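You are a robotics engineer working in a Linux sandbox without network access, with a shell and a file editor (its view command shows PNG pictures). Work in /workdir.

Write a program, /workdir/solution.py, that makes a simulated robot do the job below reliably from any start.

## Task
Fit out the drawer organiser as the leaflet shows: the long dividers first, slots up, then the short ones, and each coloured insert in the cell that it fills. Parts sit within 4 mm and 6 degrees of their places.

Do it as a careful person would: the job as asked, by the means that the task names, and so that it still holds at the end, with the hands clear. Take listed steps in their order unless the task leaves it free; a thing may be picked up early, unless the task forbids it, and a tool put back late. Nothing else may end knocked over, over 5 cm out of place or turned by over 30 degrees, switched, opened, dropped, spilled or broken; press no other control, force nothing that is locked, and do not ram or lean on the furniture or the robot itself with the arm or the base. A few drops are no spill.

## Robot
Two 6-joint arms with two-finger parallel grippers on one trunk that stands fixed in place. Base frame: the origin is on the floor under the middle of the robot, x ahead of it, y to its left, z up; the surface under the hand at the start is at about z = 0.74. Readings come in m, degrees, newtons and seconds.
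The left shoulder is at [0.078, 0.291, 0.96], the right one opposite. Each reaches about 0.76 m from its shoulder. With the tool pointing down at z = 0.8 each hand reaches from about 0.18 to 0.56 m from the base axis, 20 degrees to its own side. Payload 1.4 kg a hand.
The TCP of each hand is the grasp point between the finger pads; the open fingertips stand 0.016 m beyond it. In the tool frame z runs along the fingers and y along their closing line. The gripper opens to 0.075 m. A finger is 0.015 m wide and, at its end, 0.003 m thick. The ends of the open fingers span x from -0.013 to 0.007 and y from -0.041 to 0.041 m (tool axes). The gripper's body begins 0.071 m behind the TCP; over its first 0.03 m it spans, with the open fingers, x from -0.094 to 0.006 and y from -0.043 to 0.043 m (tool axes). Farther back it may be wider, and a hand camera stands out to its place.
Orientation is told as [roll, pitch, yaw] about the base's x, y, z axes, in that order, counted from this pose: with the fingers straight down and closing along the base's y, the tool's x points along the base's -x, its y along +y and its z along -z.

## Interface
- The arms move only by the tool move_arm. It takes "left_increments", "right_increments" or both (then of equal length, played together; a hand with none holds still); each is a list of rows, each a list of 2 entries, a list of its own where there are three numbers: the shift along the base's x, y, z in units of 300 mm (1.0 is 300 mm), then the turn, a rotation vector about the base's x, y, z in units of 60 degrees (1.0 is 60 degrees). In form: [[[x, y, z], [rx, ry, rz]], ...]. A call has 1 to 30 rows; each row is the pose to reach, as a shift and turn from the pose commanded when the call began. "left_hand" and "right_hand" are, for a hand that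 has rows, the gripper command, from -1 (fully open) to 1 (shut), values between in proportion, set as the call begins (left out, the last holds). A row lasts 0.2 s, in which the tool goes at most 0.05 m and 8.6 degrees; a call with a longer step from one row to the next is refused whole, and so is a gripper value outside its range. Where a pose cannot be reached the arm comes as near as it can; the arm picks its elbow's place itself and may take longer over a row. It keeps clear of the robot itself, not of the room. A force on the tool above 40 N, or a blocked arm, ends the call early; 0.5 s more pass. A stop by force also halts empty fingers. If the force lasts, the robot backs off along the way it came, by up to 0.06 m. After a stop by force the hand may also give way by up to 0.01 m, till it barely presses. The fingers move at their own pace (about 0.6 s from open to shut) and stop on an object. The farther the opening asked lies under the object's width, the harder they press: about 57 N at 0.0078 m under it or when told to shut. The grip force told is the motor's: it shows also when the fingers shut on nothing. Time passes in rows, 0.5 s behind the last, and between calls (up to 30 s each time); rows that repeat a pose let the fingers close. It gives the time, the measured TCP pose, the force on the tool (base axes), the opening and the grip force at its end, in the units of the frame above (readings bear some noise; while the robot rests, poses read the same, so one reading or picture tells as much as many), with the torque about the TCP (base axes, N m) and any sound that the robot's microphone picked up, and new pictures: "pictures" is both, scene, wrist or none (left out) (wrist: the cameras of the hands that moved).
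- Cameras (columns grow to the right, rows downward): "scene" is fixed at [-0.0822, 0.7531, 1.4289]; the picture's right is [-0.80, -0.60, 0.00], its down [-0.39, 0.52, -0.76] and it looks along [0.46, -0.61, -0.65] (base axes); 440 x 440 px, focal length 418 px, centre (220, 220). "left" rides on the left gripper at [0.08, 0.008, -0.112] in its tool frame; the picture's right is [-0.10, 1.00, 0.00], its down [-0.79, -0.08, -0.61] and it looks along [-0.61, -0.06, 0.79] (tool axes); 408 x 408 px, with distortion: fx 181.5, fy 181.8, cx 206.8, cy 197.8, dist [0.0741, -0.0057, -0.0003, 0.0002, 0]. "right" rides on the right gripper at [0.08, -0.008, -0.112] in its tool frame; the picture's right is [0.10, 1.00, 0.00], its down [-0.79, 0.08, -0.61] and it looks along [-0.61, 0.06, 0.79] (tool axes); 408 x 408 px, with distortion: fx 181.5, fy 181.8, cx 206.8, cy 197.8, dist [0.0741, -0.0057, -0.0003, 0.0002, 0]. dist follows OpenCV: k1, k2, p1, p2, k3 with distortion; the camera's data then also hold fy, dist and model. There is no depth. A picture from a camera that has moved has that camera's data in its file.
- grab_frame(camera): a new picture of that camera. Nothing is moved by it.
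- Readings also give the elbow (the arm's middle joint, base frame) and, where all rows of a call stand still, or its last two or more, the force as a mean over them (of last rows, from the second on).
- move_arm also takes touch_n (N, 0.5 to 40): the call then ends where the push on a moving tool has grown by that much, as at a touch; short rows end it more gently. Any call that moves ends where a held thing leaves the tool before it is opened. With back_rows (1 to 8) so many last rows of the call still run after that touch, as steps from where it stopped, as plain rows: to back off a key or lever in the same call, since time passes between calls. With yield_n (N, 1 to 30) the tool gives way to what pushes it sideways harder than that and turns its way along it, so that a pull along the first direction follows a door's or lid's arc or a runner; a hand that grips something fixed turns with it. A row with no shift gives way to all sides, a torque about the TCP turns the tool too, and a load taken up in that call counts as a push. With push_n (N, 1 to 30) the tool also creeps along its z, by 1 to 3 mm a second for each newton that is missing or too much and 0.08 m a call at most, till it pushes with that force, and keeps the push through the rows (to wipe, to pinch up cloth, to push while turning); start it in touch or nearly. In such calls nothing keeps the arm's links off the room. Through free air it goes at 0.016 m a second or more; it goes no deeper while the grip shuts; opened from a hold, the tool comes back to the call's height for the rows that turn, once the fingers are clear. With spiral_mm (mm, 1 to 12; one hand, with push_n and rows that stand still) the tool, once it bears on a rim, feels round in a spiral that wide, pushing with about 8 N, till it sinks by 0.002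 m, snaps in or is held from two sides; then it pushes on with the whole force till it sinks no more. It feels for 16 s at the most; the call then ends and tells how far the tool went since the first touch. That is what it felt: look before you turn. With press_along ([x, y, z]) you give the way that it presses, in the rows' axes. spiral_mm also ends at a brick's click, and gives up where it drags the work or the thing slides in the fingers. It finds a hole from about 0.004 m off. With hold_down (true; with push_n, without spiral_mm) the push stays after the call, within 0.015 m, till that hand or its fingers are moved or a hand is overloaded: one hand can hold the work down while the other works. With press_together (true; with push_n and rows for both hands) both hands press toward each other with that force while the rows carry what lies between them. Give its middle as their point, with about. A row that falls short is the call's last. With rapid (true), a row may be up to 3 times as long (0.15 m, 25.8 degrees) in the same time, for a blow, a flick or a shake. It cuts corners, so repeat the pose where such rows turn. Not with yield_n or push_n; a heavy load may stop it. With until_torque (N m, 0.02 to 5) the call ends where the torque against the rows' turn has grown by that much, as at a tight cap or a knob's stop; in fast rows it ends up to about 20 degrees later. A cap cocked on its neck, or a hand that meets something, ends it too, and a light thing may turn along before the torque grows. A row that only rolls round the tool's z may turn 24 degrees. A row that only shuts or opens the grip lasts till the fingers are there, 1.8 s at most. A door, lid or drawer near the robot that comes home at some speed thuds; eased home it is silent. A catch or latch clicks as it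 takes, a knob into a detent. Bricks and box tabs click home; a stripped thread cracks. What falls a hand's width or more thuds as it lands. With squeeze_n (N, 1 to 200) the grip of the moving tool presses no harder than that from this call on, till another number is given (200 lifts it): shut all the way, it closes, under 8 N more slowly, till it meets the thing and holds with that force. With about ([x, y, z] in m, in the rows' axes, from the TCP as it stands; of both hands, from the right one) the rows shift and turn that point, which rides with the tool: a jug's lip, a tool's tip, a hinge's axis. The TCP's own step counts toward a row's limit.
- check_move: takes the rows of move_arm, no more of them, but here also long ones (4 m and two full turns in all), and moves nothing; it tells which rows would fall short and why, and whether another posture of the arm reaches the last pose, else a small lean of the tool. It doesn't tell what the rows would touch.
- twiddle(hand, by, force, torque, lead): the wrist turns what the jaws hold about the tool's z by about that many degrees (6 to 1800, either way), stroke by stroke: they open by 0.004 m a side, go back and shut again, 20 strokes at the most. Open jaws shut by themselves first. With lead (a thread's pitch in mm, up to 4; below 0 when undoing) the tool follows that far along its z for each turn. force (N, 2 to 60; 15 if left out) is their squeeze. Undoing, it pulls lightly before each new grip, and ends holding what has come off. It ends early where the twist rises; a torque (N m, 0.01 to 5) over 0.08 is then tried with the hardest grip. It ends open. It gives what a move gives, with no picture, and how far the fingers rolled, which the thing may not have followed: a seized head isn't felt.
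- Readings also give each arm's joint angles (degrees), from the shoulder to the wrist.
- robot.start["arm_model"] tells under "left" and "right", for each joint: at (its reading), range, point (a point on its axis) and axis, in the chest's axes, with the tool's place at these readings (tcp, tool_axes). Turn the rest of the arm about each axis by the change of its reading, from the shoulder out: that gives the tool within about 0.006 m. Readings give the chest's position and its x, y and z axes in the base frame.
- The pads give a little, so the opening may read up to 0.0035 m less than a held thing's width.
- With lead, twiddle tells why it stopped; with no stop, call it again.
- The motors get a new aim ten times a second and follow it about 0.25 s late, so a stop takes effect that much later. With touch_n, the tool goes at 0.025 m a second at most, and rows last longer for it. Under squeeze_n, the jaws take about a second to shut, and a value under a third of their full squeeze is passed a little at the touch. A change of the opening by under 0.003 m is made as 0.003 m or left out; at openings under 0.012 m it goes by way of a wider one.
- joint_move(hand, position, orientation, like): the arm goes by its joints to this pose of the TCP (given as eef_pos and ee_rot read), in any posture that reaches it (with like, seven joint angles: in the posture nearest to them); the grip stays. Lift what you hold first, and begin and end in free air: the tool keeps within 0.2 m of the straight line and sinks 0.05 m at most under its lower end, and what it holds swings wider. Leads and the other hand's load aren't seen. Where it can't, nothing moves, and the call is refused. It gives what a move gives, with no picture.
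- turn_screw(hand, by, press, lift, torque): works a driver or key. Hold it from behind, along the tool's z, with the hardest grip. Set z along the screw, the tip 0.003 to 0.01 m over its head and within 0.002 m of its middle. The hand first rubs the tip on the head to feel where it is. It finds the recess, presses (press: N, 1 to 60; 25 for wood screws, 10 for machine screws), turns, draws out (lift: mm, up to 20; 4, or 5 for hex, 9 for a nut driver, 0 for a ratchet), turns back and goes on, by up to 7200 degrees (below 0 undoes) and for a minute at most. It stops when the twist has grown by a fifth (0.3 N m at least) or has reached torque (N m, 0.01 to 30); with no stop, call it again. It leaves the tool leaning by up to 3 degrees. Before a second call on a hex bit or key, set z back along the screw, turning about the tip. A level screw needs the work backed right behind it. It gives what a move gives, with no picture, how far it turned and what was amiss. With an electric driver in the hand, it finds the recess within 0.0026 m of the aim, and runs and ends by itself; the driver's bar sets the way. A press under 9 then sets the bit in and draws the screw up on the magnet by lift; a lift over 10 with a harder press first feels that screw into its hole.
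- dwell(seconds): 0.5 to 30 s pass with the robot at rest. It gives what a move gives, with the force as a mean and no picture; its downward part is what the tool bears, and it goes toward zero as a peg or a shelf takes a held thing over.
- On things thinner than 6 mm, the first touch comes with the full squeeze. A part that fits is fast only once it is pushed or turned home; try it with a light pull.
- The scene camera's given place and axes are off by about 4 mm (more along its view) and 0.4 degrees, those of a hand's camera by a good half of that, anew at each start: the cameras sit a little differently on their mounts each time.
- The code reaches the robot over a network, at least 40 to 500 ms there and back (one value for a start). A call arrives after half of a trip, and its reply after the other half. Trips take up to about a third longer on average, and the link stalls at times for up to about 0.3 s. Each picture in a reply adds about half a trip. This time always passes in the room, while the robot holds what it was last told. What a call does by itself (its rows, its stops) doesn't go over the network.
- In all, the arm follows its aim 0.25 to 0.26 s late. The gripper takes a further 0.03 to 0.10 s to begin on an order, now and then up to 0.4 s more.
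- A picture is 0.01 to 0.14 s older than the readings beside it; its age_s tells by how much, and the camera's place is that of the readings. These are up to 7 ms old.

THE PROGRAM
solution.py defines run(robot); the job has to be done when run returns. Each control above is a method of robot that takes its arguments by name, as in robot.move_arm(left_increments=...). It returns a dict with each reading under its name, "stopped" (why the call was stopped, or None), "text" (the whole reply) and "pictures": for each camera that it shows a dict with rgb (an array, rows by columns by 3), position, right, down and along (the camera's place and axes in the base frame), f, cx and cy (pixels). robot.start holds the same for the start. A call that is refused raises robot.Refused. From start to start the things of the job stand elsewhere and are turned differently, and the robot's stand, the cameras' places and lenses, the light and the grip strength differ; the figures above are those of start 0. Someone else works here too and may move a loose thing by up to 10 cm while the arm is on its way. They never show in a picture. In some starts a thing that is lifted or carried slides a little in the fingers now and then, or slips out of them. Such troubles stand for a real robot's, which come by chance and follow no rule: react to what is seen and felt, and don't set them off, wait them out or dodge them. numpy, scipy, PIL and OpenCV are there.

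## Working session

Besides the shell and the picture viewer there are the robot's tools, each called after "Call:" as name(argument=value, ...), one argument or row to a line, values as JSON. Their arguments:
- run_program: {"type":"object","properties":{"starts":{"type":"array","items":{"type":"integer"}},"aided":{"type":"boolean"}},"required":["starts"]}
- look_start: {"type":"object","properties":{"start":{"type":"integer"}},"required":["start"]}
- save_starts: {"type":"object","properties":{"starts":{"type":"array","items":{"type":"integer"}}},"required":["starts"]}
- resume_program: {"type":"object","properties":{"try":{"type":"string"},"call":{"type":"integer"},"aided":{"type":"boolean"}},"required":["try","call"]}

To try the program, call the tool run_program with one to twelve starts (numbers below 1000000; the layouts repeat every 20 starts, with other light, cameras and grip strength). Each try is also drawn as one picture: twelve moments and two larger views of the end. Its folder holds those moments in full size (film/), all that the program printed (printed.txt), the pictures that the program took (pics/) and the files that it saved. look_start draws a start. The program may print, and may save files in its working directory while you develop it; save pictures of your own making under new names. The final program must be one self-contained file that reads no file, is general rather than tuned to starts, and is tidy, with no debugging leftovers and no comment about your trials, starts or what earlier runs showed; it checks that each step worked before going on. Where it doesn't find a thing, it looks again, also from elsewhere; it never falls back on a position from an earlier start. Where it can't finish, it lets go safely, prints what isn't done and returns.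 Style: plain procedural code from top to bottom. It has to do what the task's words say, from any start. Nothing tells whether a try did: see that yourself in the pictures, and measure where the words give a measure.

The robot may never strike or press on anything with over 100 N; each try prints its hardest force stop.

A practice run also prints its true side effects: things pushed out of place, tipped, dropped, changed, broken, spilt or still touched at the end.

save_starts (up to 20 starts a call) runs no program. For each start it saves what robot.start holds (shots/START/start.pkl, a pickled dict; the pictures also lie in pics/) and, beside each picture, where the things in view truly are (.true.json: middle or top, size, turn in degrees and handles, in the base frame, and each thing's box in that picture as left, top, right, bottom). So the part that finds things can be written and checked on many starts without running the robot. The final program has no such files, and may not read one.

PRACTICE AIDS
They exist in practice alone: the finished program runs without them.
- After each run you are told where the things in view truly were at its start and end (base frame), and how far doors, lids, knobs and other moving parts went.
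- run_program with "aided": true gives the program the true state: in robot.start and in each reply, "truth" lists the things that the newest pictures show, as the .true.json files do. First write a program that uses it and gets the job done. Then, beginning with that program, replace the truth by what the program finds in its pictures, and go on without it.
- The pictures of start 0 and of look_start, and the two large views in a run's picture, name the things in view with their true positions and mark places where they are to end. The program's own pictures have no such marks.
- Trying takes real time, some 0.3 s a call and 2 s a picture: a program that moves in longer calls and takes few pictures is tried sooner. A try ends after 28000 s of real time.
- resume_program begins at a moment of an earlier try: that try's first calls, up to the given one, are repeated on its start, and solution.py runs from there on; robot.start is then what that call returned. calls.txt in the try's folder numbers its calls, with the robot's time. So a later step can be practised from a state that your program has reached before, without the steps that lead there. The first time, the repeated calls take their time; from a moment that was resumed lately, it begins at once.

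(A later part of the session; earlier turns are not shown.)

View /workdir/v/a.png

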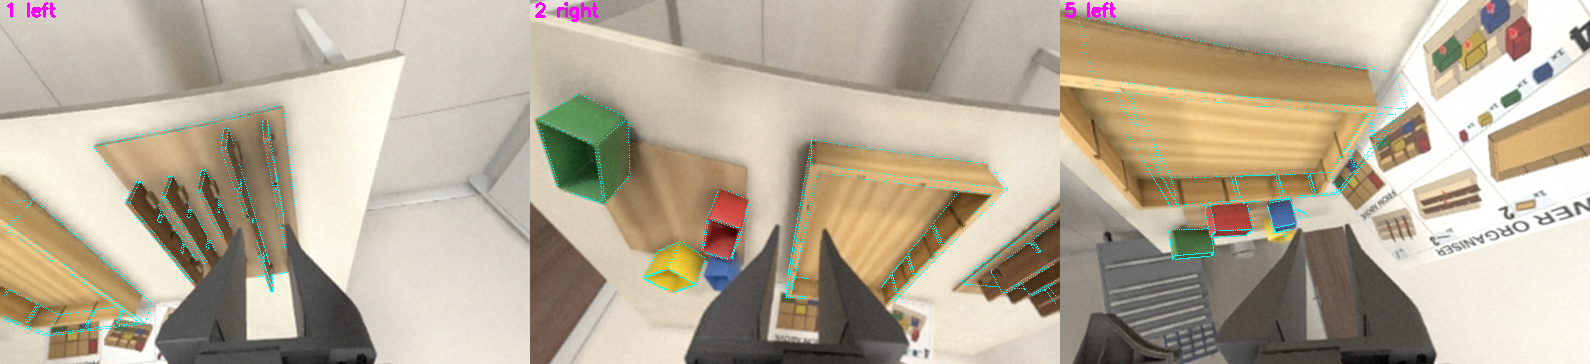

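```bash
cd /workdir
awk '$1>=52 && $1<=125' runs/027_start25/log.txt | grep -vE "learn rack|votes" | sed -E 's/ +/ /g;s/ t=.*//' | cut -c1-120 | head -90
```

```text
 53 snap 15 right
 53 learn case q0.53 n503 s10 [-2.4 -12.0 0.5 | 0.04 -0.07 0.64]
 55 snap 16 right
 55 learn case q0.47 n599 s3 [2.8 2.4 0.2 | -0.09 0.04 -0.83]
 56 DRAGGED 0.06758891131235956 [-0.07 0. 0. ]
 56 TAKE left long0 75,0,9/0:0
 59 snap 17 left
 59 learn long0 q0.74 n161 s0 [0.4 0.0 -0.0 | 0.25 0.01 -0.04]
 64 snap 18 left
 64 learn long0 q0.72 n133 s0 [-0.1 -0.0 -0.0 | -0.04 -0.00 0.02]
 67 snap 19 left
 67 learn long0 q0.72 n139 s1 [-0.0 0.0 0.0 | 0.00 0.00 0.02]
 68 shut 0.0052
 70 snap 20 left
 70 learn long0 q0.75 n60 s8 [0.0 0.8 -0.6 | -1.85 -0.15 -0.26]
 70 HANDOVER long0 [0.38 0.03 0.93] hd 62 lean 24
 74 snap 21 right
 74 learn case q0.57 n113 s11 [-4.1 -0.5 -1.5 | 0.01 0.27 -0.12]
 74 learn long0 q0.41 n271 s17 [-3.0 0.5 5.6 | -0.24 0.29 -0.15]
 75 snap 22 left
 75 learn case q0.78 n199 s9 [-4.1 -3.7 1.6 | -0.18 0.15 0.57]
 75 learn long0 q0.62 n28 s0 [0.0 -0.0 -0.0 | -0.00 0.00 0.01]
 75 TAKE right long0 -75,0,9/0:-48
 79 snap 23 right
 79 learn case q0.73 n317 s14 [-2.9 10.3 2.7 | -0.30 -0.29 -0.37]
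 79 NOT SEEN long0
 86 snap 24 right
 86 learn case q0.68 n275 s6 [0.5 -0.6 1.4 | -0.16 -0.13 0.07]
 86 NOT SEEN long0
 88 shut 0.0052
 94 LOWER long0 right -74,0,7/0:-47 [ 0. -56.]
 97 snap 25 left
 97 learn case q0.81 n154 s9 [5.9 -15.3 1.1 | -0.15 0.03 0.20]
 97 learn long0 q0.35 n274 s4 [3.0 -1.4 0.4 | 0.05 -0.61 -0.25]
 97 feet seen l -5.9 14.9 77.1 | -5.8 11.4 76.1
 98 feet move -1.7 2.0 71.3 | -1.7 -0.2 69.3 F [-6.3, -0.5, 0.0] lead [-0.1 0.7 -0.9 0.4 -0.7 -0.5]
 99 feet move -2.0 3.7 63.4 | -2.1 3.0 59.6 F [0.5, 0.2, 1.2] lead [-0.3 0.6 0.4 -1.3 -1. -0.4]
100 snap 26 right
101 snap 27 left
101 learn case q0.63 n368 s10 [-4.9 11.9 1.3 | -0.03 -0.20 0.33]
101 learn long0 q0.52 n46 s0 [-0.3 -0.1 -0.1 | -0.18 0.02 -0.09]
101 feet seen r 2.4 -6.9 63.0 | 2.4 -10.0 58.5
101 learn case q0.81 n135 s5 [5.2 -11.5 0.1 | -0.01 -0.03 -0.21]
101 learn long0 q0.36 n273 s7 [-0.8 -1.0 0.7 | 0.10 -0.06 -0.14]
101 feet seen l -3.3 3.4 63.6 | -3.3 0.7 59.2
102 feet move -1.8 3.0 58.5 | -1.8 1.2 55.6 F [-0.1, -0.2, 1.6] lead [-0.2 0.8 0. -1. -1.3 -0.7]
103 feet move 0.4 -1.6 55.7 | 0.4 -1.5 55.5 F [0.8, 0.3, 2.2] lead [-0.2 1.1 -0.1 -0.5 -1.3 -0.5]
104 snap 28 right
105 snap 29 left
105 learn case q0.64 n371 s6 [-4.3 13.2 0.3 | 0.06 -0.07 0.25]
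105 learn long0 q0.83 n49 s2 [-5.6 0.4 3.5 | 0.10 -2.99 0.29]
105 feet seen r 0.3 -14.4 51.0 | -0.1 -14.0 66.9
105 learn case q0.79 n143 s5 [4.9 -11.7 0.0 | 0.00 -0.02 0.00]
105 NOT SEEN long0
105 feet seen l -4.5 -2.7 51.0 | -4.9 -2.3 66.7
106 feet move -4.7 -0.5 75.0 | -5.1 0.2 90.3 F [-0.4, -0.2, 0.1] lead [-0.1 -0.9 -1.2 0.9 -1.2 -0.4]
107 feet move -2.8 1.6 68.4 | -2.8 1.2 67.5 F [-5.8, -1.9, -0.1] lead [ 0.5 0.5 -0.9 0.2 0.5 0.6]
108 feet move 3.0 -0.4 64.3 | 3.0 0.1 66.1 F [-2.9, -1.0, 3.0] lead [ 0.1 0.7 0.3 -0.3 0.6 0.1]
109 snap 30 right
110 snap 31 left
110 learn case q0.62 n349 s6 [-4.0 11.8 0.6 | 0.03 -0.07 -0.07]
110 learn long0 q0.84 n48 s0 [-0.2 0.0 -0.0 | -0.01 0.10 0.03]
110 feet seen r 7.0 -12.3 64.2 | 7.0 -11.3 65.2
110 learn case q0.79 n154 s4 [4.3 -11.6 0.0 | 0.01 -0.02 0.16]
110 NOT SEEN long0
110 feet seen l 2.6 -0.3 64.3 | 2.6 -0.2 65.0
111 feet move 4.2 -2.6 61.3 | 4.1 -0.0 64.8 F [-4.6, -1.6, 3.2] lead [-0.4 0.9 0.5 -0. 0.9 -0.4]
112 feet move 4.0 -2.1 58.2 | 3.9 -0.7 64.6 F [-2.9, 0.0, 3.8] lead [-0.3 1.5 0.4 0.2 1.3 0.2]
113 snap 32 right
114 snap 33 left
114 learn case q0.62 n347 s5 [-4.8 11.4 -0.2 | 0.11 0.00 -0.12]
114 learn long0 q0.84 n49 s0 [-0.1 0.0 0.0 | 0.00 0.02 0.00]
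114 feet seen r 8.8 -13.8 58.5 | 8.7 -11.6 64.7
114 learn case q0.79 n146 s4 [4.7 -11.2 0.0 | 0.00 -0.01 0.09]
114 NOT SEEN long0
114 feet seen l 4.1 -2.3 58.5 | 4.0 -0.7 64.6
115 feet move 1.3 -2.1 75.7 | 1.3 -2.5 77.3 F [-1.0, 0.4, 0.0] lead [-0.2 -1.3 -0.5 -0. 0.3 0.2]
117 snap 34 left
117 learn case q0.80 n288 s2 [-0.9 0.3 0.6 | 0.00 0.09 -0.11]
117 learn long0 q0.53 n280 s7 [0.8 -2.7 -2.2 | -0.09 3.38 -1.05]
117 feet seen l 1.0 -2.0 82.8 | 0.6 -8.1 65.8
118 feet move -2.1 5.4 66.2 | -2.2 6.1 62.3 F [1.1, 0.4, 1.2] lead [-0.3 0.3 0.7 -1.2 -1.2 -0.3]
119 feet move -1.6 4.8 61.6 | -1.6 5.1 60.0 F [0.6, -0.3, 0.5] lead [-0.2 0.4 0.5 -1.4 -1. 0.2]
120 snap 35 right
121 snap 36 left
121 learn case q0.60 n365 s7 [-4.6 10.9 0.7 | -0.01 -0.13 -0.03]
121 NOT SEEN rack
121 locate rack False
121 learn long0 q0.53 n45 s1 [-0.0 -0.2 0.0 | -0.08 -0.08 0.18]
121 feet seen r 3.3 -6.9 61.1 | 3.3 -5.4 59.4
```

```bash
cd /workdir && wc -l src/*.py && cat src/a_base.py src/b_shapes.py src/c_state.py
```

```text
  216 src/a_base.py
  143 src/b_shapes.py
  140 src/c_state.py
  218 src/d_vision.py
  133 src/e_body.py
  171 src/f_motion.py
  223 src/g_find.py
  132 src/gg_hunt.py
  244 src/h_plan.py
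  382 src/i_work.py
 2002 total
"""Fit out the drawer organiser: long dividers, short dividers, then the coloured inserts.

The hand cameras see everything. Edge models of the parts are matched to each picture, and one
Kalman filter keeps the poses of the parts, the grips and the errors of both arms up to date.
Lengths are in metres, angles in degrees, poses are 4 x 4 matrices in the base frame.
"""
from types import SimpleNamespace

import cv2
import numpy as np
from scipy.ndimage import gaussian_filter1d, maximum_filter1d
from scipy.optimize import linear_sum_assignment
from scipy.spatial.transform import Rotation

HANDS = ("left", "right")
OTHER = {"left": "right", "right": "left"}
SIDE = {"left": 1, "right": -1}
TABLE = 0.74


class Trouble(Exception):
    """A step did not work."""


# ---------------------------------------------------------------- poses

def shift(x=0.0, y=0.0, z=0.0):
    x, y, z = np.broadcast_arrays(x, y, z)
    pose = np.tile(np.eye(4), x.shape + (1, 1))
    pose[..., 0, 3], pose[..., 1, 3], pose[..., 2, 3] = x, y, z
    return pose


def turn(axis, degrees):
    angle = np.radians(degrees)
    i, j = {"x": (1, 2), "y": (2, 0), "z": (0, 1)}[axis]
    pose = np.tile(np.eye(4), np.shape(angle) + (1, 1))
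    pose[..., i, i] = pose[..., j, j] = np.cos(angle)
    pose[..., j, i] = np.sin(angle)
    pose[..., i, j] = -np.sin(angle)
    return pose


def invert(pose):
    back = np.array(pose)
    back[..., :3, :3] = np.swapaxes(pose[..., :3, :3], -1, -2)
    back[..., :3, 3:] = -back[..., :3, :3] @ pose[..., :3, 3:]
    return back


def from_twist(twist):
    """The pose for a shift and a rotation vector (radians)."""
    twist = np.asarray(twist, float)
    pose = shift(twist[..., 0], twist[..., 1], twist[..., 2])
    matrices = Rotation.from_rotvec(twist[..., 3:].reshape(-1, 3)).as_matrix()
    pose[..., :3, :3] = matrices.reshape(twist.shape[:-1] + (3, 3))
    return pose


def to_twist(pose):
    vectors = Rotation.from_matrix(pose[..., :3, :3].reshape(-1, 3, 3)).as_rotvec()
    return np.concatenate([pose[..., :3, 3], vectors.reshape(pose.shape[:-2] + (3,))], -1)


def carry(pose, points):
    return np.asarray(points) @ np.swapaxes(pose[..., :3, :3], -1, -2) + pose[..., None, :3, 3]


def heading(pose):
    return np.degrees(np.arctan2(pose[..., 1, 0], pose[..., 0, 0]))


def lean(pose):
    return np.degrees(np.arccos(np.clip(pose[..., 2, 2], -1, 1)))


def length(vectors):
    return np.linalg.norm(vectors, axis=-1)


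def spread(mm, degrees):
    """Standard deviations of a twist."""
    return np.r_[np.broadcast_to(mm, 3) / 1000, np.radians(np.broadcast_to(degrees, 3))]


# ---------------------------------------------------------------- the arms

DOWN = turn("y", 180)
LOWEST = np.array([-148, -88, 20, -88, 2, -118])
HIGHEST = np.array([173, 118, 175, 88, 178, 118])
STRAIGHT_ELBOW, BENT_WRIST = 34, 84
HOME = np.array([0, 2, 105, 62, 90, 0])
UPPER_ARM, FOREARM, FOREARM_ANGLE = 0.264, 0.25224, 13.761
LINK_MASSES = ((1, 1.47), (2, 0.98), (3, 0.47), (4, 0.4), (5, 0.7))
DEAD_BAND = np.array([0.13, 0.65, 0.42, 0.45, 0.35, 0.24])
BACKLASH = np.array([0.16, 0.03, 0.03, 0.04, 0.07, 0.06])
LEADS = np.outer((-1, 1), DEAD_BAND + BACKLASH)
STILL = 0.08

# What is unknown about an arm: zero of each joint, shift and tilt of its foot, seat of its camera,
# sag of four joints for each N m, and what is left over in each joint at the present posture.
ZERO, FOOT, SEAT, SAG, REST = slice(0, 6), slice(6, 11), slice(11, 17), slice(17, 21), slice(21, 27)
ARM_GUESS = np.r_[np.zeros(10), -1.0, np.zeros(6), 0.02, 0.04, 0.55, 0.5, np.zeros(6)]
ARM_SPREAD = np.r_[1.5, 1.2, 1.2, 2.0, 2.5, 2.5, [0.0025] * 3, 0.5, 0.5,
                   spread([1.5, 1.5, 3], 0.3), 0.05, 0.08, 0.15, 0.25, [0.07] * 6]


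def shoulder(hand):
    return np.array([0.06, 0.3 * SIDE[hand], 0.96])


def links(hand, q):
    """The frames at the six joints and at the TCP."""
    side = SIDE[hand]
    frames = [shift(*shoulder(hand)) @ turn("z", -side * q[..., 0])]
    frames.append(frames[-1] @ shift(0.02) @ turn("y", q[..., 1]))
    frames.append(frames[-1] @ shift(z=UPPER_ARM) @ turn("y", q[..., 2] - 90))
    frames.append(frames[-1] @ shift(0.245, 0, 0.06) @ turn("y", q[..., 3] - 90))
    frames.append(frames[-1] @ shift(z=-0.074) @ turn("x", side * (q[..., 4] - 90)))
    frames.append(frames[-1] @ turn("z", side * q[..., 5]))
    frames.append(frames[-1] @ shift(-0.044, 0, -0.1663) @ DOWN)
    return frames


def tool_pose(hand, q):
    return links(hand, q)[-1]


def joints_for(hand, pose):
    """Joint angles for tool poses; NaN where they are too far away."""
    side = SIDE[hand]
    wrist = pose[..., :3, 3] - 0.044 * pose[..., :3, 0] - 0.1663 * pose[..., :3, 2] - shoulder(hand)
    bearing = np.degrees(np.arctan2(wrist[..., 1], wrist[..., 0]))
    local = turn("z", -bearing) @ pose
    pitch = np.arctan2(-local[..., 0, 2], -local[..., 2, 2])
    out = length(wrist[..., :2]) - 0.02 + 0.074 * np.sin(pitch)
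    up = wrist[..., 2] + 0.074 * np.cos(pitch)
    span = np.hypot(out, up)
    with np.errstate(invalid="ignore"):
        inner = np.arccos((UPPER_ARM ** 2 + span ** 2 - FOREARM ** 2) / (2 * UPPER_ARM * span))
        elbow = np.arccos((UPPER_ARM ** 2 + FOREARM ** 2 - span ** 2) / (2 * UPPER_ARM * FOREARM))
    q2 = 90 - np.degrees(np.arctan2(up, out) + inner)
    q3 = 180 + FOREARM_ANGLE - np.degrees(elbow)
    left_over = turn("y", -np.degrees(pitch)) @ local @ DOWN
    q5 = np.degrees(np.arctan2(-left_over[..., 1, 2], left_over[..., 2, 2]))
    q6 = np.degrees(np.arctan2(-left_over[..., 0, 1], left_over[..., 0, 0]))
    return np.stack([-side * bearing, q2, q3, np.degrees(pitch) - q2 - q3 + 180, 90 + side * q5, side * q6], -1)


def room_in_joints(q):
    """How many degrees the joint nearest to its end has left."""
    return np.nan_to_num(np.minimum(q - LOWEST, HIGHEST - q).min(-1), nan=-90.0)


def gravity_torques(hand, q):
    """The weight's torque on the second to fifth joint."""
    frames = links(hand, q)
    at = [frame[..., :3, 3] for frame in frames]
    centres = {j: (at[j] + at[j + 1]) / 2 for j in (1, 2, 3)}
    centres[4], centres[5] = at[4], at[5] - 0.07 * frames[5][..., :3, 2]
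    torques = []
    for j in range(1, 5):
        axis = frames[j][..., :3, 1] if j < 4 else SIDE[hand] * frames[j][..., :3, 0]
        moment = sum(mass * (centres[k] - at[j]) for k, mass in LINK_MASSES if k >= j)
        torques.append((np.cross(moment, [0, 0, -9.81]) * axis).sum(-1))
    return np.stack(torques, -1)


def joint_errors(hand, q, errors):
    total = errors[..., ZERO] + errors[..., REST] + 0 * q
    total[..., 1:5] += errors[..., SAG] * gravity_torques(hand, q)
    return total


def ease(hand, q, errors):
    """Like the room in the joints, by the read and the true angles, and short of a straight elbow or a much bent wrist."""
    both = np.array([q, q + joint_errors(hand, q, errors)])
    return np.fmin(room_in_joints(both), np.minimum(both[..., 2] - STRAIGHT_ELBOW, BENT_WRIST - both[..., 3])).min(0)


def foot_error(hand, errors):
    foot = np.moveaxis(errors[..., FOOT], -1, 0)
    at = shift(*shoulder(hand))
    return at @ shift(*foot[:3]) @ turn("x", foot[3]) @ turn("y", foot[4]) @ invert(at)


def true_pose(hand, q, errors):
    """Where the tool truly is when the motors stand at q."""
    return foot_error(hand, errors) @ tool_pose(hand, q + joint_errors(hand, q, errors))


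def motors_for(hand, pose, errors):
    """Where the motors have to stand for the tool to be truly at this pose."""
    q = joints_for(hand, invert(foot_error(hand, errors)) @ pose)
    return q - joint_errors(hand, q, errors)


def reading_pose(reply, hand):
    pose = shift(*reply[hand + "_eef_pos"])
    pose[:3, :3] = Rotation.from_euler("xyz", reply[hand + "_ee_rot"], degrees=True).as_matrix()
    return pose @ DOWN


def joints_of(reply, hand):
    """The pose is read more finely than the joints; near a straight elbow the joints' own readings are better."""
    told, q = np.delete(reply[hand + "_joint angles"], 2), joints_for(hand, reading_pose(reply, hand))
    return q if np.abs(q - told).max() < 0.25 else told


def picture_pose(picture):
    pose = shift(*picture["position"])
    u, _, v = np.linalg.svd(np.array([picture["right"], picture["down"], picture["along"]]).T)
    pose[:3, :3] = u @ v
    return pose


# ---------------------------------------------------------------- the parts (sizes in mm)

CASE = dict(outer=(165, 120), inner=(155, 110), top=58, floor=8, feet=1.7, groove=3.35, mouth=5.3, lead=5, depth=4)
SHORT_PLACES = (-100, -29, 56)
LONG_PLACES = (-56, 19)
DIVIDER = dict(long=158, short=113, height=25, thickness=3, slot=3.35, mouth=5.3, lead=5, bottom=0, corner=2)
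RACK = dict(half=(165, 120), top=9, clip_in=28, clip_length=10, clip_gap=4, clip_width=6, clip_top=25)
RACK_ROWS = (("long", 96), ("long", 48), ("short", 0), ("short", -48), ("short", -96))
INSERT = dict(height=34, wall=2.6, round=4, foot=3)
INSERTS = {"red": ((24.5, 42.5), (-129, 66)), "blue": ((31, 24), (-64.5, -84.5)),
           "yellow": ((38, 33), (13.5, -18.5)), "green": ((46.5, 24), (107, -84.5))}
CORNERS = np.array([(-1, -1), (1, -1), (1, 1), (-1, 1)])


def make_shape(edges, boxes, hull, colour):
    """Weighted points along the edges, the boxes that hide them, and fewer boxes to keep clear of.

    A rounded edge is given by the axis of its rounding and by the bulge from there to its crest.
    """
    bulges = np.array([edge[3] if len(edge) > 3 else (0, 0, 0) for edge in edges]) / 1000
    ends = np.array([edge[:2] for edge in edges], float) / 1000
    along = ends[:, 1] - ends[:, 0]
    counts = np.maximum(1, np.round(length(along) / 0.004)).astype(int)
    index = np.repeat(np.arange(len(edges)), counts)
    part = np.concatenate([(np.arange(n) + 0.5) / n for n in counts])
    boxes, hull = (np.sort(np.array(pairs, float), 1) / 1000 for pairs in (boxes, hull))
    bounds = np.array([boxes[:, 0].min(0), boxes[:, 1].max(0)])
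    ticks = [np.linspace(low + 0.003, high - 0.003, 1 + round((high - low) / 0.025)) for low, high in bounds.T]
    return SimpleNamespace(points=ends[index, 0] + part[:, None] * along[index], edge=index, colour=colour,
                           tangents=(along / length(along)[:, None])[index], boxes=boxes, hull=hull, bounds=bounds,
                           weights=np.array([edge[2] for edge in edges])[index], bulges=bulges[index],
                           skin=np.stack(np.meshgrid(*ticks), -1).reshape(-1, 3))


def outline(half, z, weight, trim=0):
    """The four sides of a level rectangle."""
    edges = []
    for a, b in zip(CORNERS, np.roll(CORNERS, -1, 0)):
        cut = trim * (b - a) / 2
        edges.append(((*(a * half + cut), z), (*(b * half - cut), z), weight))
    return edges


def uprights(half, low, high, weight):
    return [((*corner, low), (*corner, high), weight) for corner in CORNERS * half]


def case_shape():
    c = SimpleNamespace(**CASE)
    edges = (outline(c.outer, c.top, 1) + outline(c.outer, c.feet, 0.5) + uprights(c.outer, c.feet, c.top, 1)
             + uprights(c.inner, c.floor, c.top, 0.3))
    boxes = [((-c.outer[0], -c.outer[1], c.feet), (*c.outer, c.floor))]
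    hull = list(boxes)
    for axis, grooves in ((0, SHORT_PLACES), (1, LONG_PLACES)):
        face, back, neck = c.inner[1 - axis], c.outer[1 - axis], c.top - c.lead
        for side in (-1, 1):
            def at(along, across, z):
                return (along, side * across, z) if axis == 0 else (side * across, along, z)
            boxes.append((at(-c.outer[axis], face + c.depth, c.feet), at(c.outer[axis], back, c.top)))
            hull.append((at(-c.outer[axis], face, c.feet), at(c.outer[axis], back, c.top)))
            stops = (-c.inner[axis], *grooves, c.inner[axis])
            for a, b in zip(stops, stops[1:]):
                narrow = (a + c.groove * (a in grooves), b - c.groove * (b in grooves))
                wide = (a + c.mouth * (a in grooves), b - c.mouth * (b in grooves))
                boxes.append((at(narrow[0], face, c.feet), at(narrow[1], back, neck)))
                boxes.append((at(wide[0], face, c.feet), at(wide[1], back, c.top)))
                edges.append((at(wide[0], face, c.top), at(wide[1], face, c.top), 0.7))
                edges.append((at(narrow[0], face, c.floor), at(narrow[1], face, c.floor), 0.2))
            for middle in grooves:
                for lip in (-1, 1):
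                    flank, mouth = middle + lip * c.groove, middle + lip * c.mouth
                    edges.append((at(flank, face, c.floor), at(flank, face, neck), 0.8))
                    edges.append((at(flank, face + c.depth, c.floor), at(flank, face + c.depth, neck), 0.3))
                    edges.append((at(mouth, face, c.top), at(mouth, face + c.depth, c.top), 0.3))
    return make_shape(edges, boxes, hull, "wood")


def divider_shape(kind):
    d = SimpleNamespace(**DIVIDER)
    half, top = DIVIDER[kind], d.height
    slots, up = (SHORT_PLACES, 1) if kind == "long" else (LONG_PLACES, -1)
    path = [(half - d.corner, top), (half, top - d.corner), (half, d.corner - top), (half - d.corner, -top)]
    path += [(-x, z) for x, z in path[::-1]]
    for middle in slots:
        flank = [(d.mouth, top), (d.slot, top - d.lead), (d.slot, d.bottom)]
        path += [(middle - x, z) for x, z in flank] + [(middle + x, z) for x, z in flank[::-1]]
    edges = []
    for (xa, za), (xb, zb) in zip(path, path[1:] + path[:1]):
        weight = 1 if np.hypot(xb - xa, zb - za) > 10 else 0.3
        edges += [((xa, y, up * za), (xb, y, up * zb), weight) for y in (-d.thickness, d.thickness)]
        edges.append(((xa, -d.thickness, up * za), (xa, d.thickness, up * za), 0.3))
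    boxes = [((-half, -d.thickness, up * (d.corner - top)), (half, d.thickness, up * d.bottom)),
             ((d.corner - half, -d.thickness, -up * top), (half - d.corner, d.thickness, up * d.bottom))]
    stops = (-half, *slots, half)
    for a, b in zip(stops, stops[1:]):
        for in_slot, at_end, z in ((d.slot, 0, top - d.lead), (d.mouth, d.corner, top)):
            boxes.append(((a + (in_slot if a in slots else at_end), -d.thickness, 0),
                          (b - (in_slot if b in slots else at_end), d.thickness, up * z)))
    return make_shape(edges, boxes, [((-half, -d.thickness, -top), (half, d.thickness, top))], "wood")


def rack_shape():
    r = SimpleNamespace(**RACK)
    edges = outline(r.half, r.top, 1) + outline(r.half, 0, 0.5) + uprights(r.half, 0, r.top, 0.5)
    boxes = [((-r.half[0], -r.half[1], 0), (*r.half, r.top))]
    for kind, y in RACK_ROWS:
        for end, side in CORNERS:
            x = end * (DIVIDER[kind] - r.clip_in)
            boxes.append(((x - r.clip_length, y + side * r.clip_gap, r.top),
                          (x + r.clip_length, y + side * (r.clip_gap + r.clip_width), r.clip_top)))
    return make_shape(edges, boxes, boxes[:1] + [(np.add(low, (0, 0, 4)), np.add(high, (0, 0, 4))) for low, high in boxes[1:]], "wood")


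def insert_shape(colour):
    i = SimpleNamespace(**INSERT)
    outer = np.array(INSERTS[colour][0])
    inner, square, waist = outer - i.wall, outer - 0.3 * i.round, i.foot - i.height
    edges = outline(outer, i.height, 1, i.round) + outline(inner, i.height, 1, i.round - 1)
    edges += [(*edge, i.foot * np.array([*way, -1]) / np.sqrt(2))
              for edge, way in zip(outline(outer - i.foot, waist, 1, 1), ((0, -1), (1, 0), (0, 1), (-1, 0)))]
    edges += [(*edge, i.round * np.array([*way, 0]) / np.sqrt(2))
              for edge, way in zip(uprights(outer - i.round, waist, i.height, 0.7), CORNERS)]
    boxes = [((*(0.6 * i.foot - outer), -i.height), (*(outer - 0.6 * i.foot), waist))]
    for side in (-1, 1):
        boxes.append(((side * inner[0], -square[1], waist), (side * square[0], square[1], i.height)))
        boxes.append(((-square[0], side * inner[1], waist), (square[0], side * square[1], i.height)))
    return make_shape(edges, boxes, boxes, colour)


def corners(part):
    """The four lower corners of a part, then the four upper ones."""
    return np.array([(*corner, z) for z in part.shape.bounds[:, 2] for corner in CORNERS * part.shape.bounds[1, :2]])


def seat_pose(kind, place=None):
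    """The pose of a part in the case."""
    if kind == "long":
        return shift(0, place / 1000, (CASE["floor"] + DIVIDER["height"]) / 1000)
    if kind == "short":
        return shift(place / 1000, 0, (CASE["floor"] + DIVIDER["height"]) / 1000) @ turn("z", 90)
    return shift(*np.array([*INSERTS[kind][1], CASE["floor"] + INSERT["height"]]) / 1000)


# ---------------------------------------------------------------- what is known

TABLE_TOP = ((0.1, -1.0, 0.5), (1.2, 1.0, TABLE))
SLAB = ((-0.2, -0.46, 0.79), (0.164, 0.46, 0.91))
LEAFLET = ((0, -0.26, 0), (0.2, 0.26, 0.33))
MAST = ((-0.07, -0.04, 0.8), (0.02, 0.04, 1.6))
TRUNK = [(np.eye(4), np.array([box])) for box in (SLAB, MAST)]


def new_world(robot):
    w = SimpleNamespace(robot=robot, things=[], arms={}, tables={}, dragged=np.zeros(3), area=None,
                        mean=np.tile(ARM_GUESS, 2), cov=np.diag(np.tile(ARM_SPREAD, 2) ** 2), random=np.random.default_rng(0),
                        furniture=[(np.eye(4), np.array([TABLE_TOP]))] + TRUNK)
    for i, hand in enumerate(HANDS):
        pose = reading_pose(robot.start, hand)
        q = joints_for(hand, pose)
        w.arms[hand] = SimpleNamespace(
            q=q, slack=np.zeros(6), aim=q.copy(), leads=LEADS.copy(), visited=[], shunned=np.zeros((0, 6)),
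            opening=robot.start[hand + "_opening"], lens=robot.start["pictures"][hand],
            mount=invert(pose) @ picture_pose(robot.start["pictures"][hand]),
            slot=slice(i * len(ARM_GUESS), (i + 1) * len(ARM_GUESS)))
    w.case, w.rack = add_thing(w, "case", case_shape()), add_thing(w, "rack", rack_shape())
    w.dividers = [add_thing(w, kind, divider_shape(kind)) for kind, _ in RACK_ROWS]
    w.inserts = [add_thing(w, colour, insert_shape(colour)) for colour in INSERTS]
    w.kinds = {kind: [part for part in w.things if part.name == kind] for kind in ("long", "short", *INSERTS)}
    w.seats = [SimpleNamespace(kind=kind, stage=kind, tries=0, goals=[seat_pose(kind, place)])
               for kind, places in (("long", LONG_PLACES), ("short", SHORT_PLACES)) for place in places]
    w.seats += [SimpleNamespace(kind=colour, stage="inserts", tries=0, goals=seat_pose(colour) @ turn("z", [0, 180]))
                for colour in INSERTS]
    for divider, (_, y) in zip(w.dividers, RACK_ROWS):
        pose = shift(0, y / 1000, (RACK["top"] + DIVIDER["height"]) / 1000)
        put(w, divider, pose, doubt_about(spread([1, 0.5, 0.1], [1, 0.05, 0.2])), w.rack)
    return w


def add_thing(w, name, shape):
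    """A thing's pose counts from its parent: the base (None), a hand or another thing."""
    thing = SimpleNamespace(name=name, shape=shape, pose=None, parent=None, last=None, origin=None, votes=0,
                            slot=slice(len(w.mean), len(w.mean) + 6))
    w.mean = np.r_[w.mean, np.zeros(6)]
    w.cov = np.pad(w.cov, (0, 6))
    w.things.append(thing)
    return thing


def doubt_about(deviations, frame=np.eye(4)):
    """The covariance of a thing's twist, for deviations along and about the axes of a frame on it."""
    slopes = to_twist(frame @ from_twist(1e-5 * np.eye(6)) @ invert(frame)).T / 1e-5
    return slopes @ np.diag(deviations ** 2) @ slopes.T


def put(w, thing, pose, doubt, parent=None):
    """Forget what was known of a thing's pose."""
    thing.pose, thing.parent = pose, parent
    w.mean[thing.slot] = 0
    w.cov[thing.slot] = w.cov[:, thing.slot] = 0
    w.cov[thing.slot, thing.slot] = doubt


def forget(w, thing):
    """The thing is lost; it will be sought around its last place."""
    if is_found(thing):
        thing.last = pose_of(w, thing)
    put(w, thing, None, 0)


def loosen(w, thing, doubt):
    w.cov[thing.slot, thing.slot] += doubt


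def pose_of(w, what, state=None):
    """The best guess for a thing or for a hand's tool, or the poses for a stack of states."""
    state = w.mean if state is None else state
    if what is None:
        return np.eye(4)
    if isinstance(what, str):
        arm = w.arms[what]
        return true_pose(what, arm.q + arm.slack, state[..., arm.slot])
    return pose_of(w, what.parent, state) @ what.pose @ from_twist(state[..., what.slot])


def camera_pose(w, hand, state=None):
    state = w.mean if state is None else state
    arm = w.arms[hand]
    return pose_of(w, hand, state) @ arm.mount @ from_twist(state[..., arm.slot][..., SEAT])


def is_held(thing):
    return isinstance(thing.parent, str)


def is_found(thing):
    return thing.pose is not None and (thing.parent is None or is_held(thing) or is_found(thing.parent))


def within(w, thing, frame):
    return invert(pose_of(w, frame)) @ pose_of(w, thing)


def hand_down(w, thing, parent, doubt):
    """The thing stays where it is, but from now on it goes with another parent."""
    put(w, thing, within(w, thing, parent), doubt, parent)


def children(w, parent):
    return [thing for thing in w.things if thing.parent is parent or is_held(thing) and thing.parent == parent]


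def note_joints(w, hand, q):
    """The arm has moved: the part of its error that no model explains is drawn anew."""
    arm = w.arms[hand]
    keep = 0.45 * np.exp(-np.abs(q - arm.q).max() / 30)
    arm.q, arm.slack = q, -BACKLASH * np.tanh((arm.aim - q) / 0.15)
    rest = np.arange(len(w.mean))[arm.slot][REST]
    w.mean[rest] *= keep
    w.cov[rest] *= keep
    w.cov[:, rest] *= keep
    w.cov[rest, rest] += (1 - keep ** 2) * ARM_SPREAD[REST] ** 2


def sight(w, hand, thing):
    """The thing's pose from a camera, and how that pose turns on each number of the state."""
    states = w.mean + np.vstack([np.zeros(len(w.mean)), 1e-5 * np.eye(len(w.mean))])
    poses = invert(camera_pose(w, hand, states)) @ pose_of(w, thing, states)
    return poses[0], to_twist(invert(poses[0]) @ poses[1:]).T / 1e-5


def learn(w, view, thing, match):
    """One iterated Kalman update with a thing's pose as a camera saw it."""
    before = w.mean.copy()
    for _ in range(3):
        pose, slopes = sight(w, view.hand, thing)
        step = to_twist(invert(pose) @ match.pose) + slopes @ (w.mean - before)
        gain = w.cov @ slopes.T @ np.linalg.inv(np.eye(6) + match.information @ slopes @ w.cov @ slopes.T)
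        w.mean = before + gain @ (match.information @ step + match.pull)
    w.cov -= gain @ match.information @ slopes @ w.cov
    w.cov = (w.cov + w.cov.T) / 2
    view.camera = camera_pose(w, view.hand)
```

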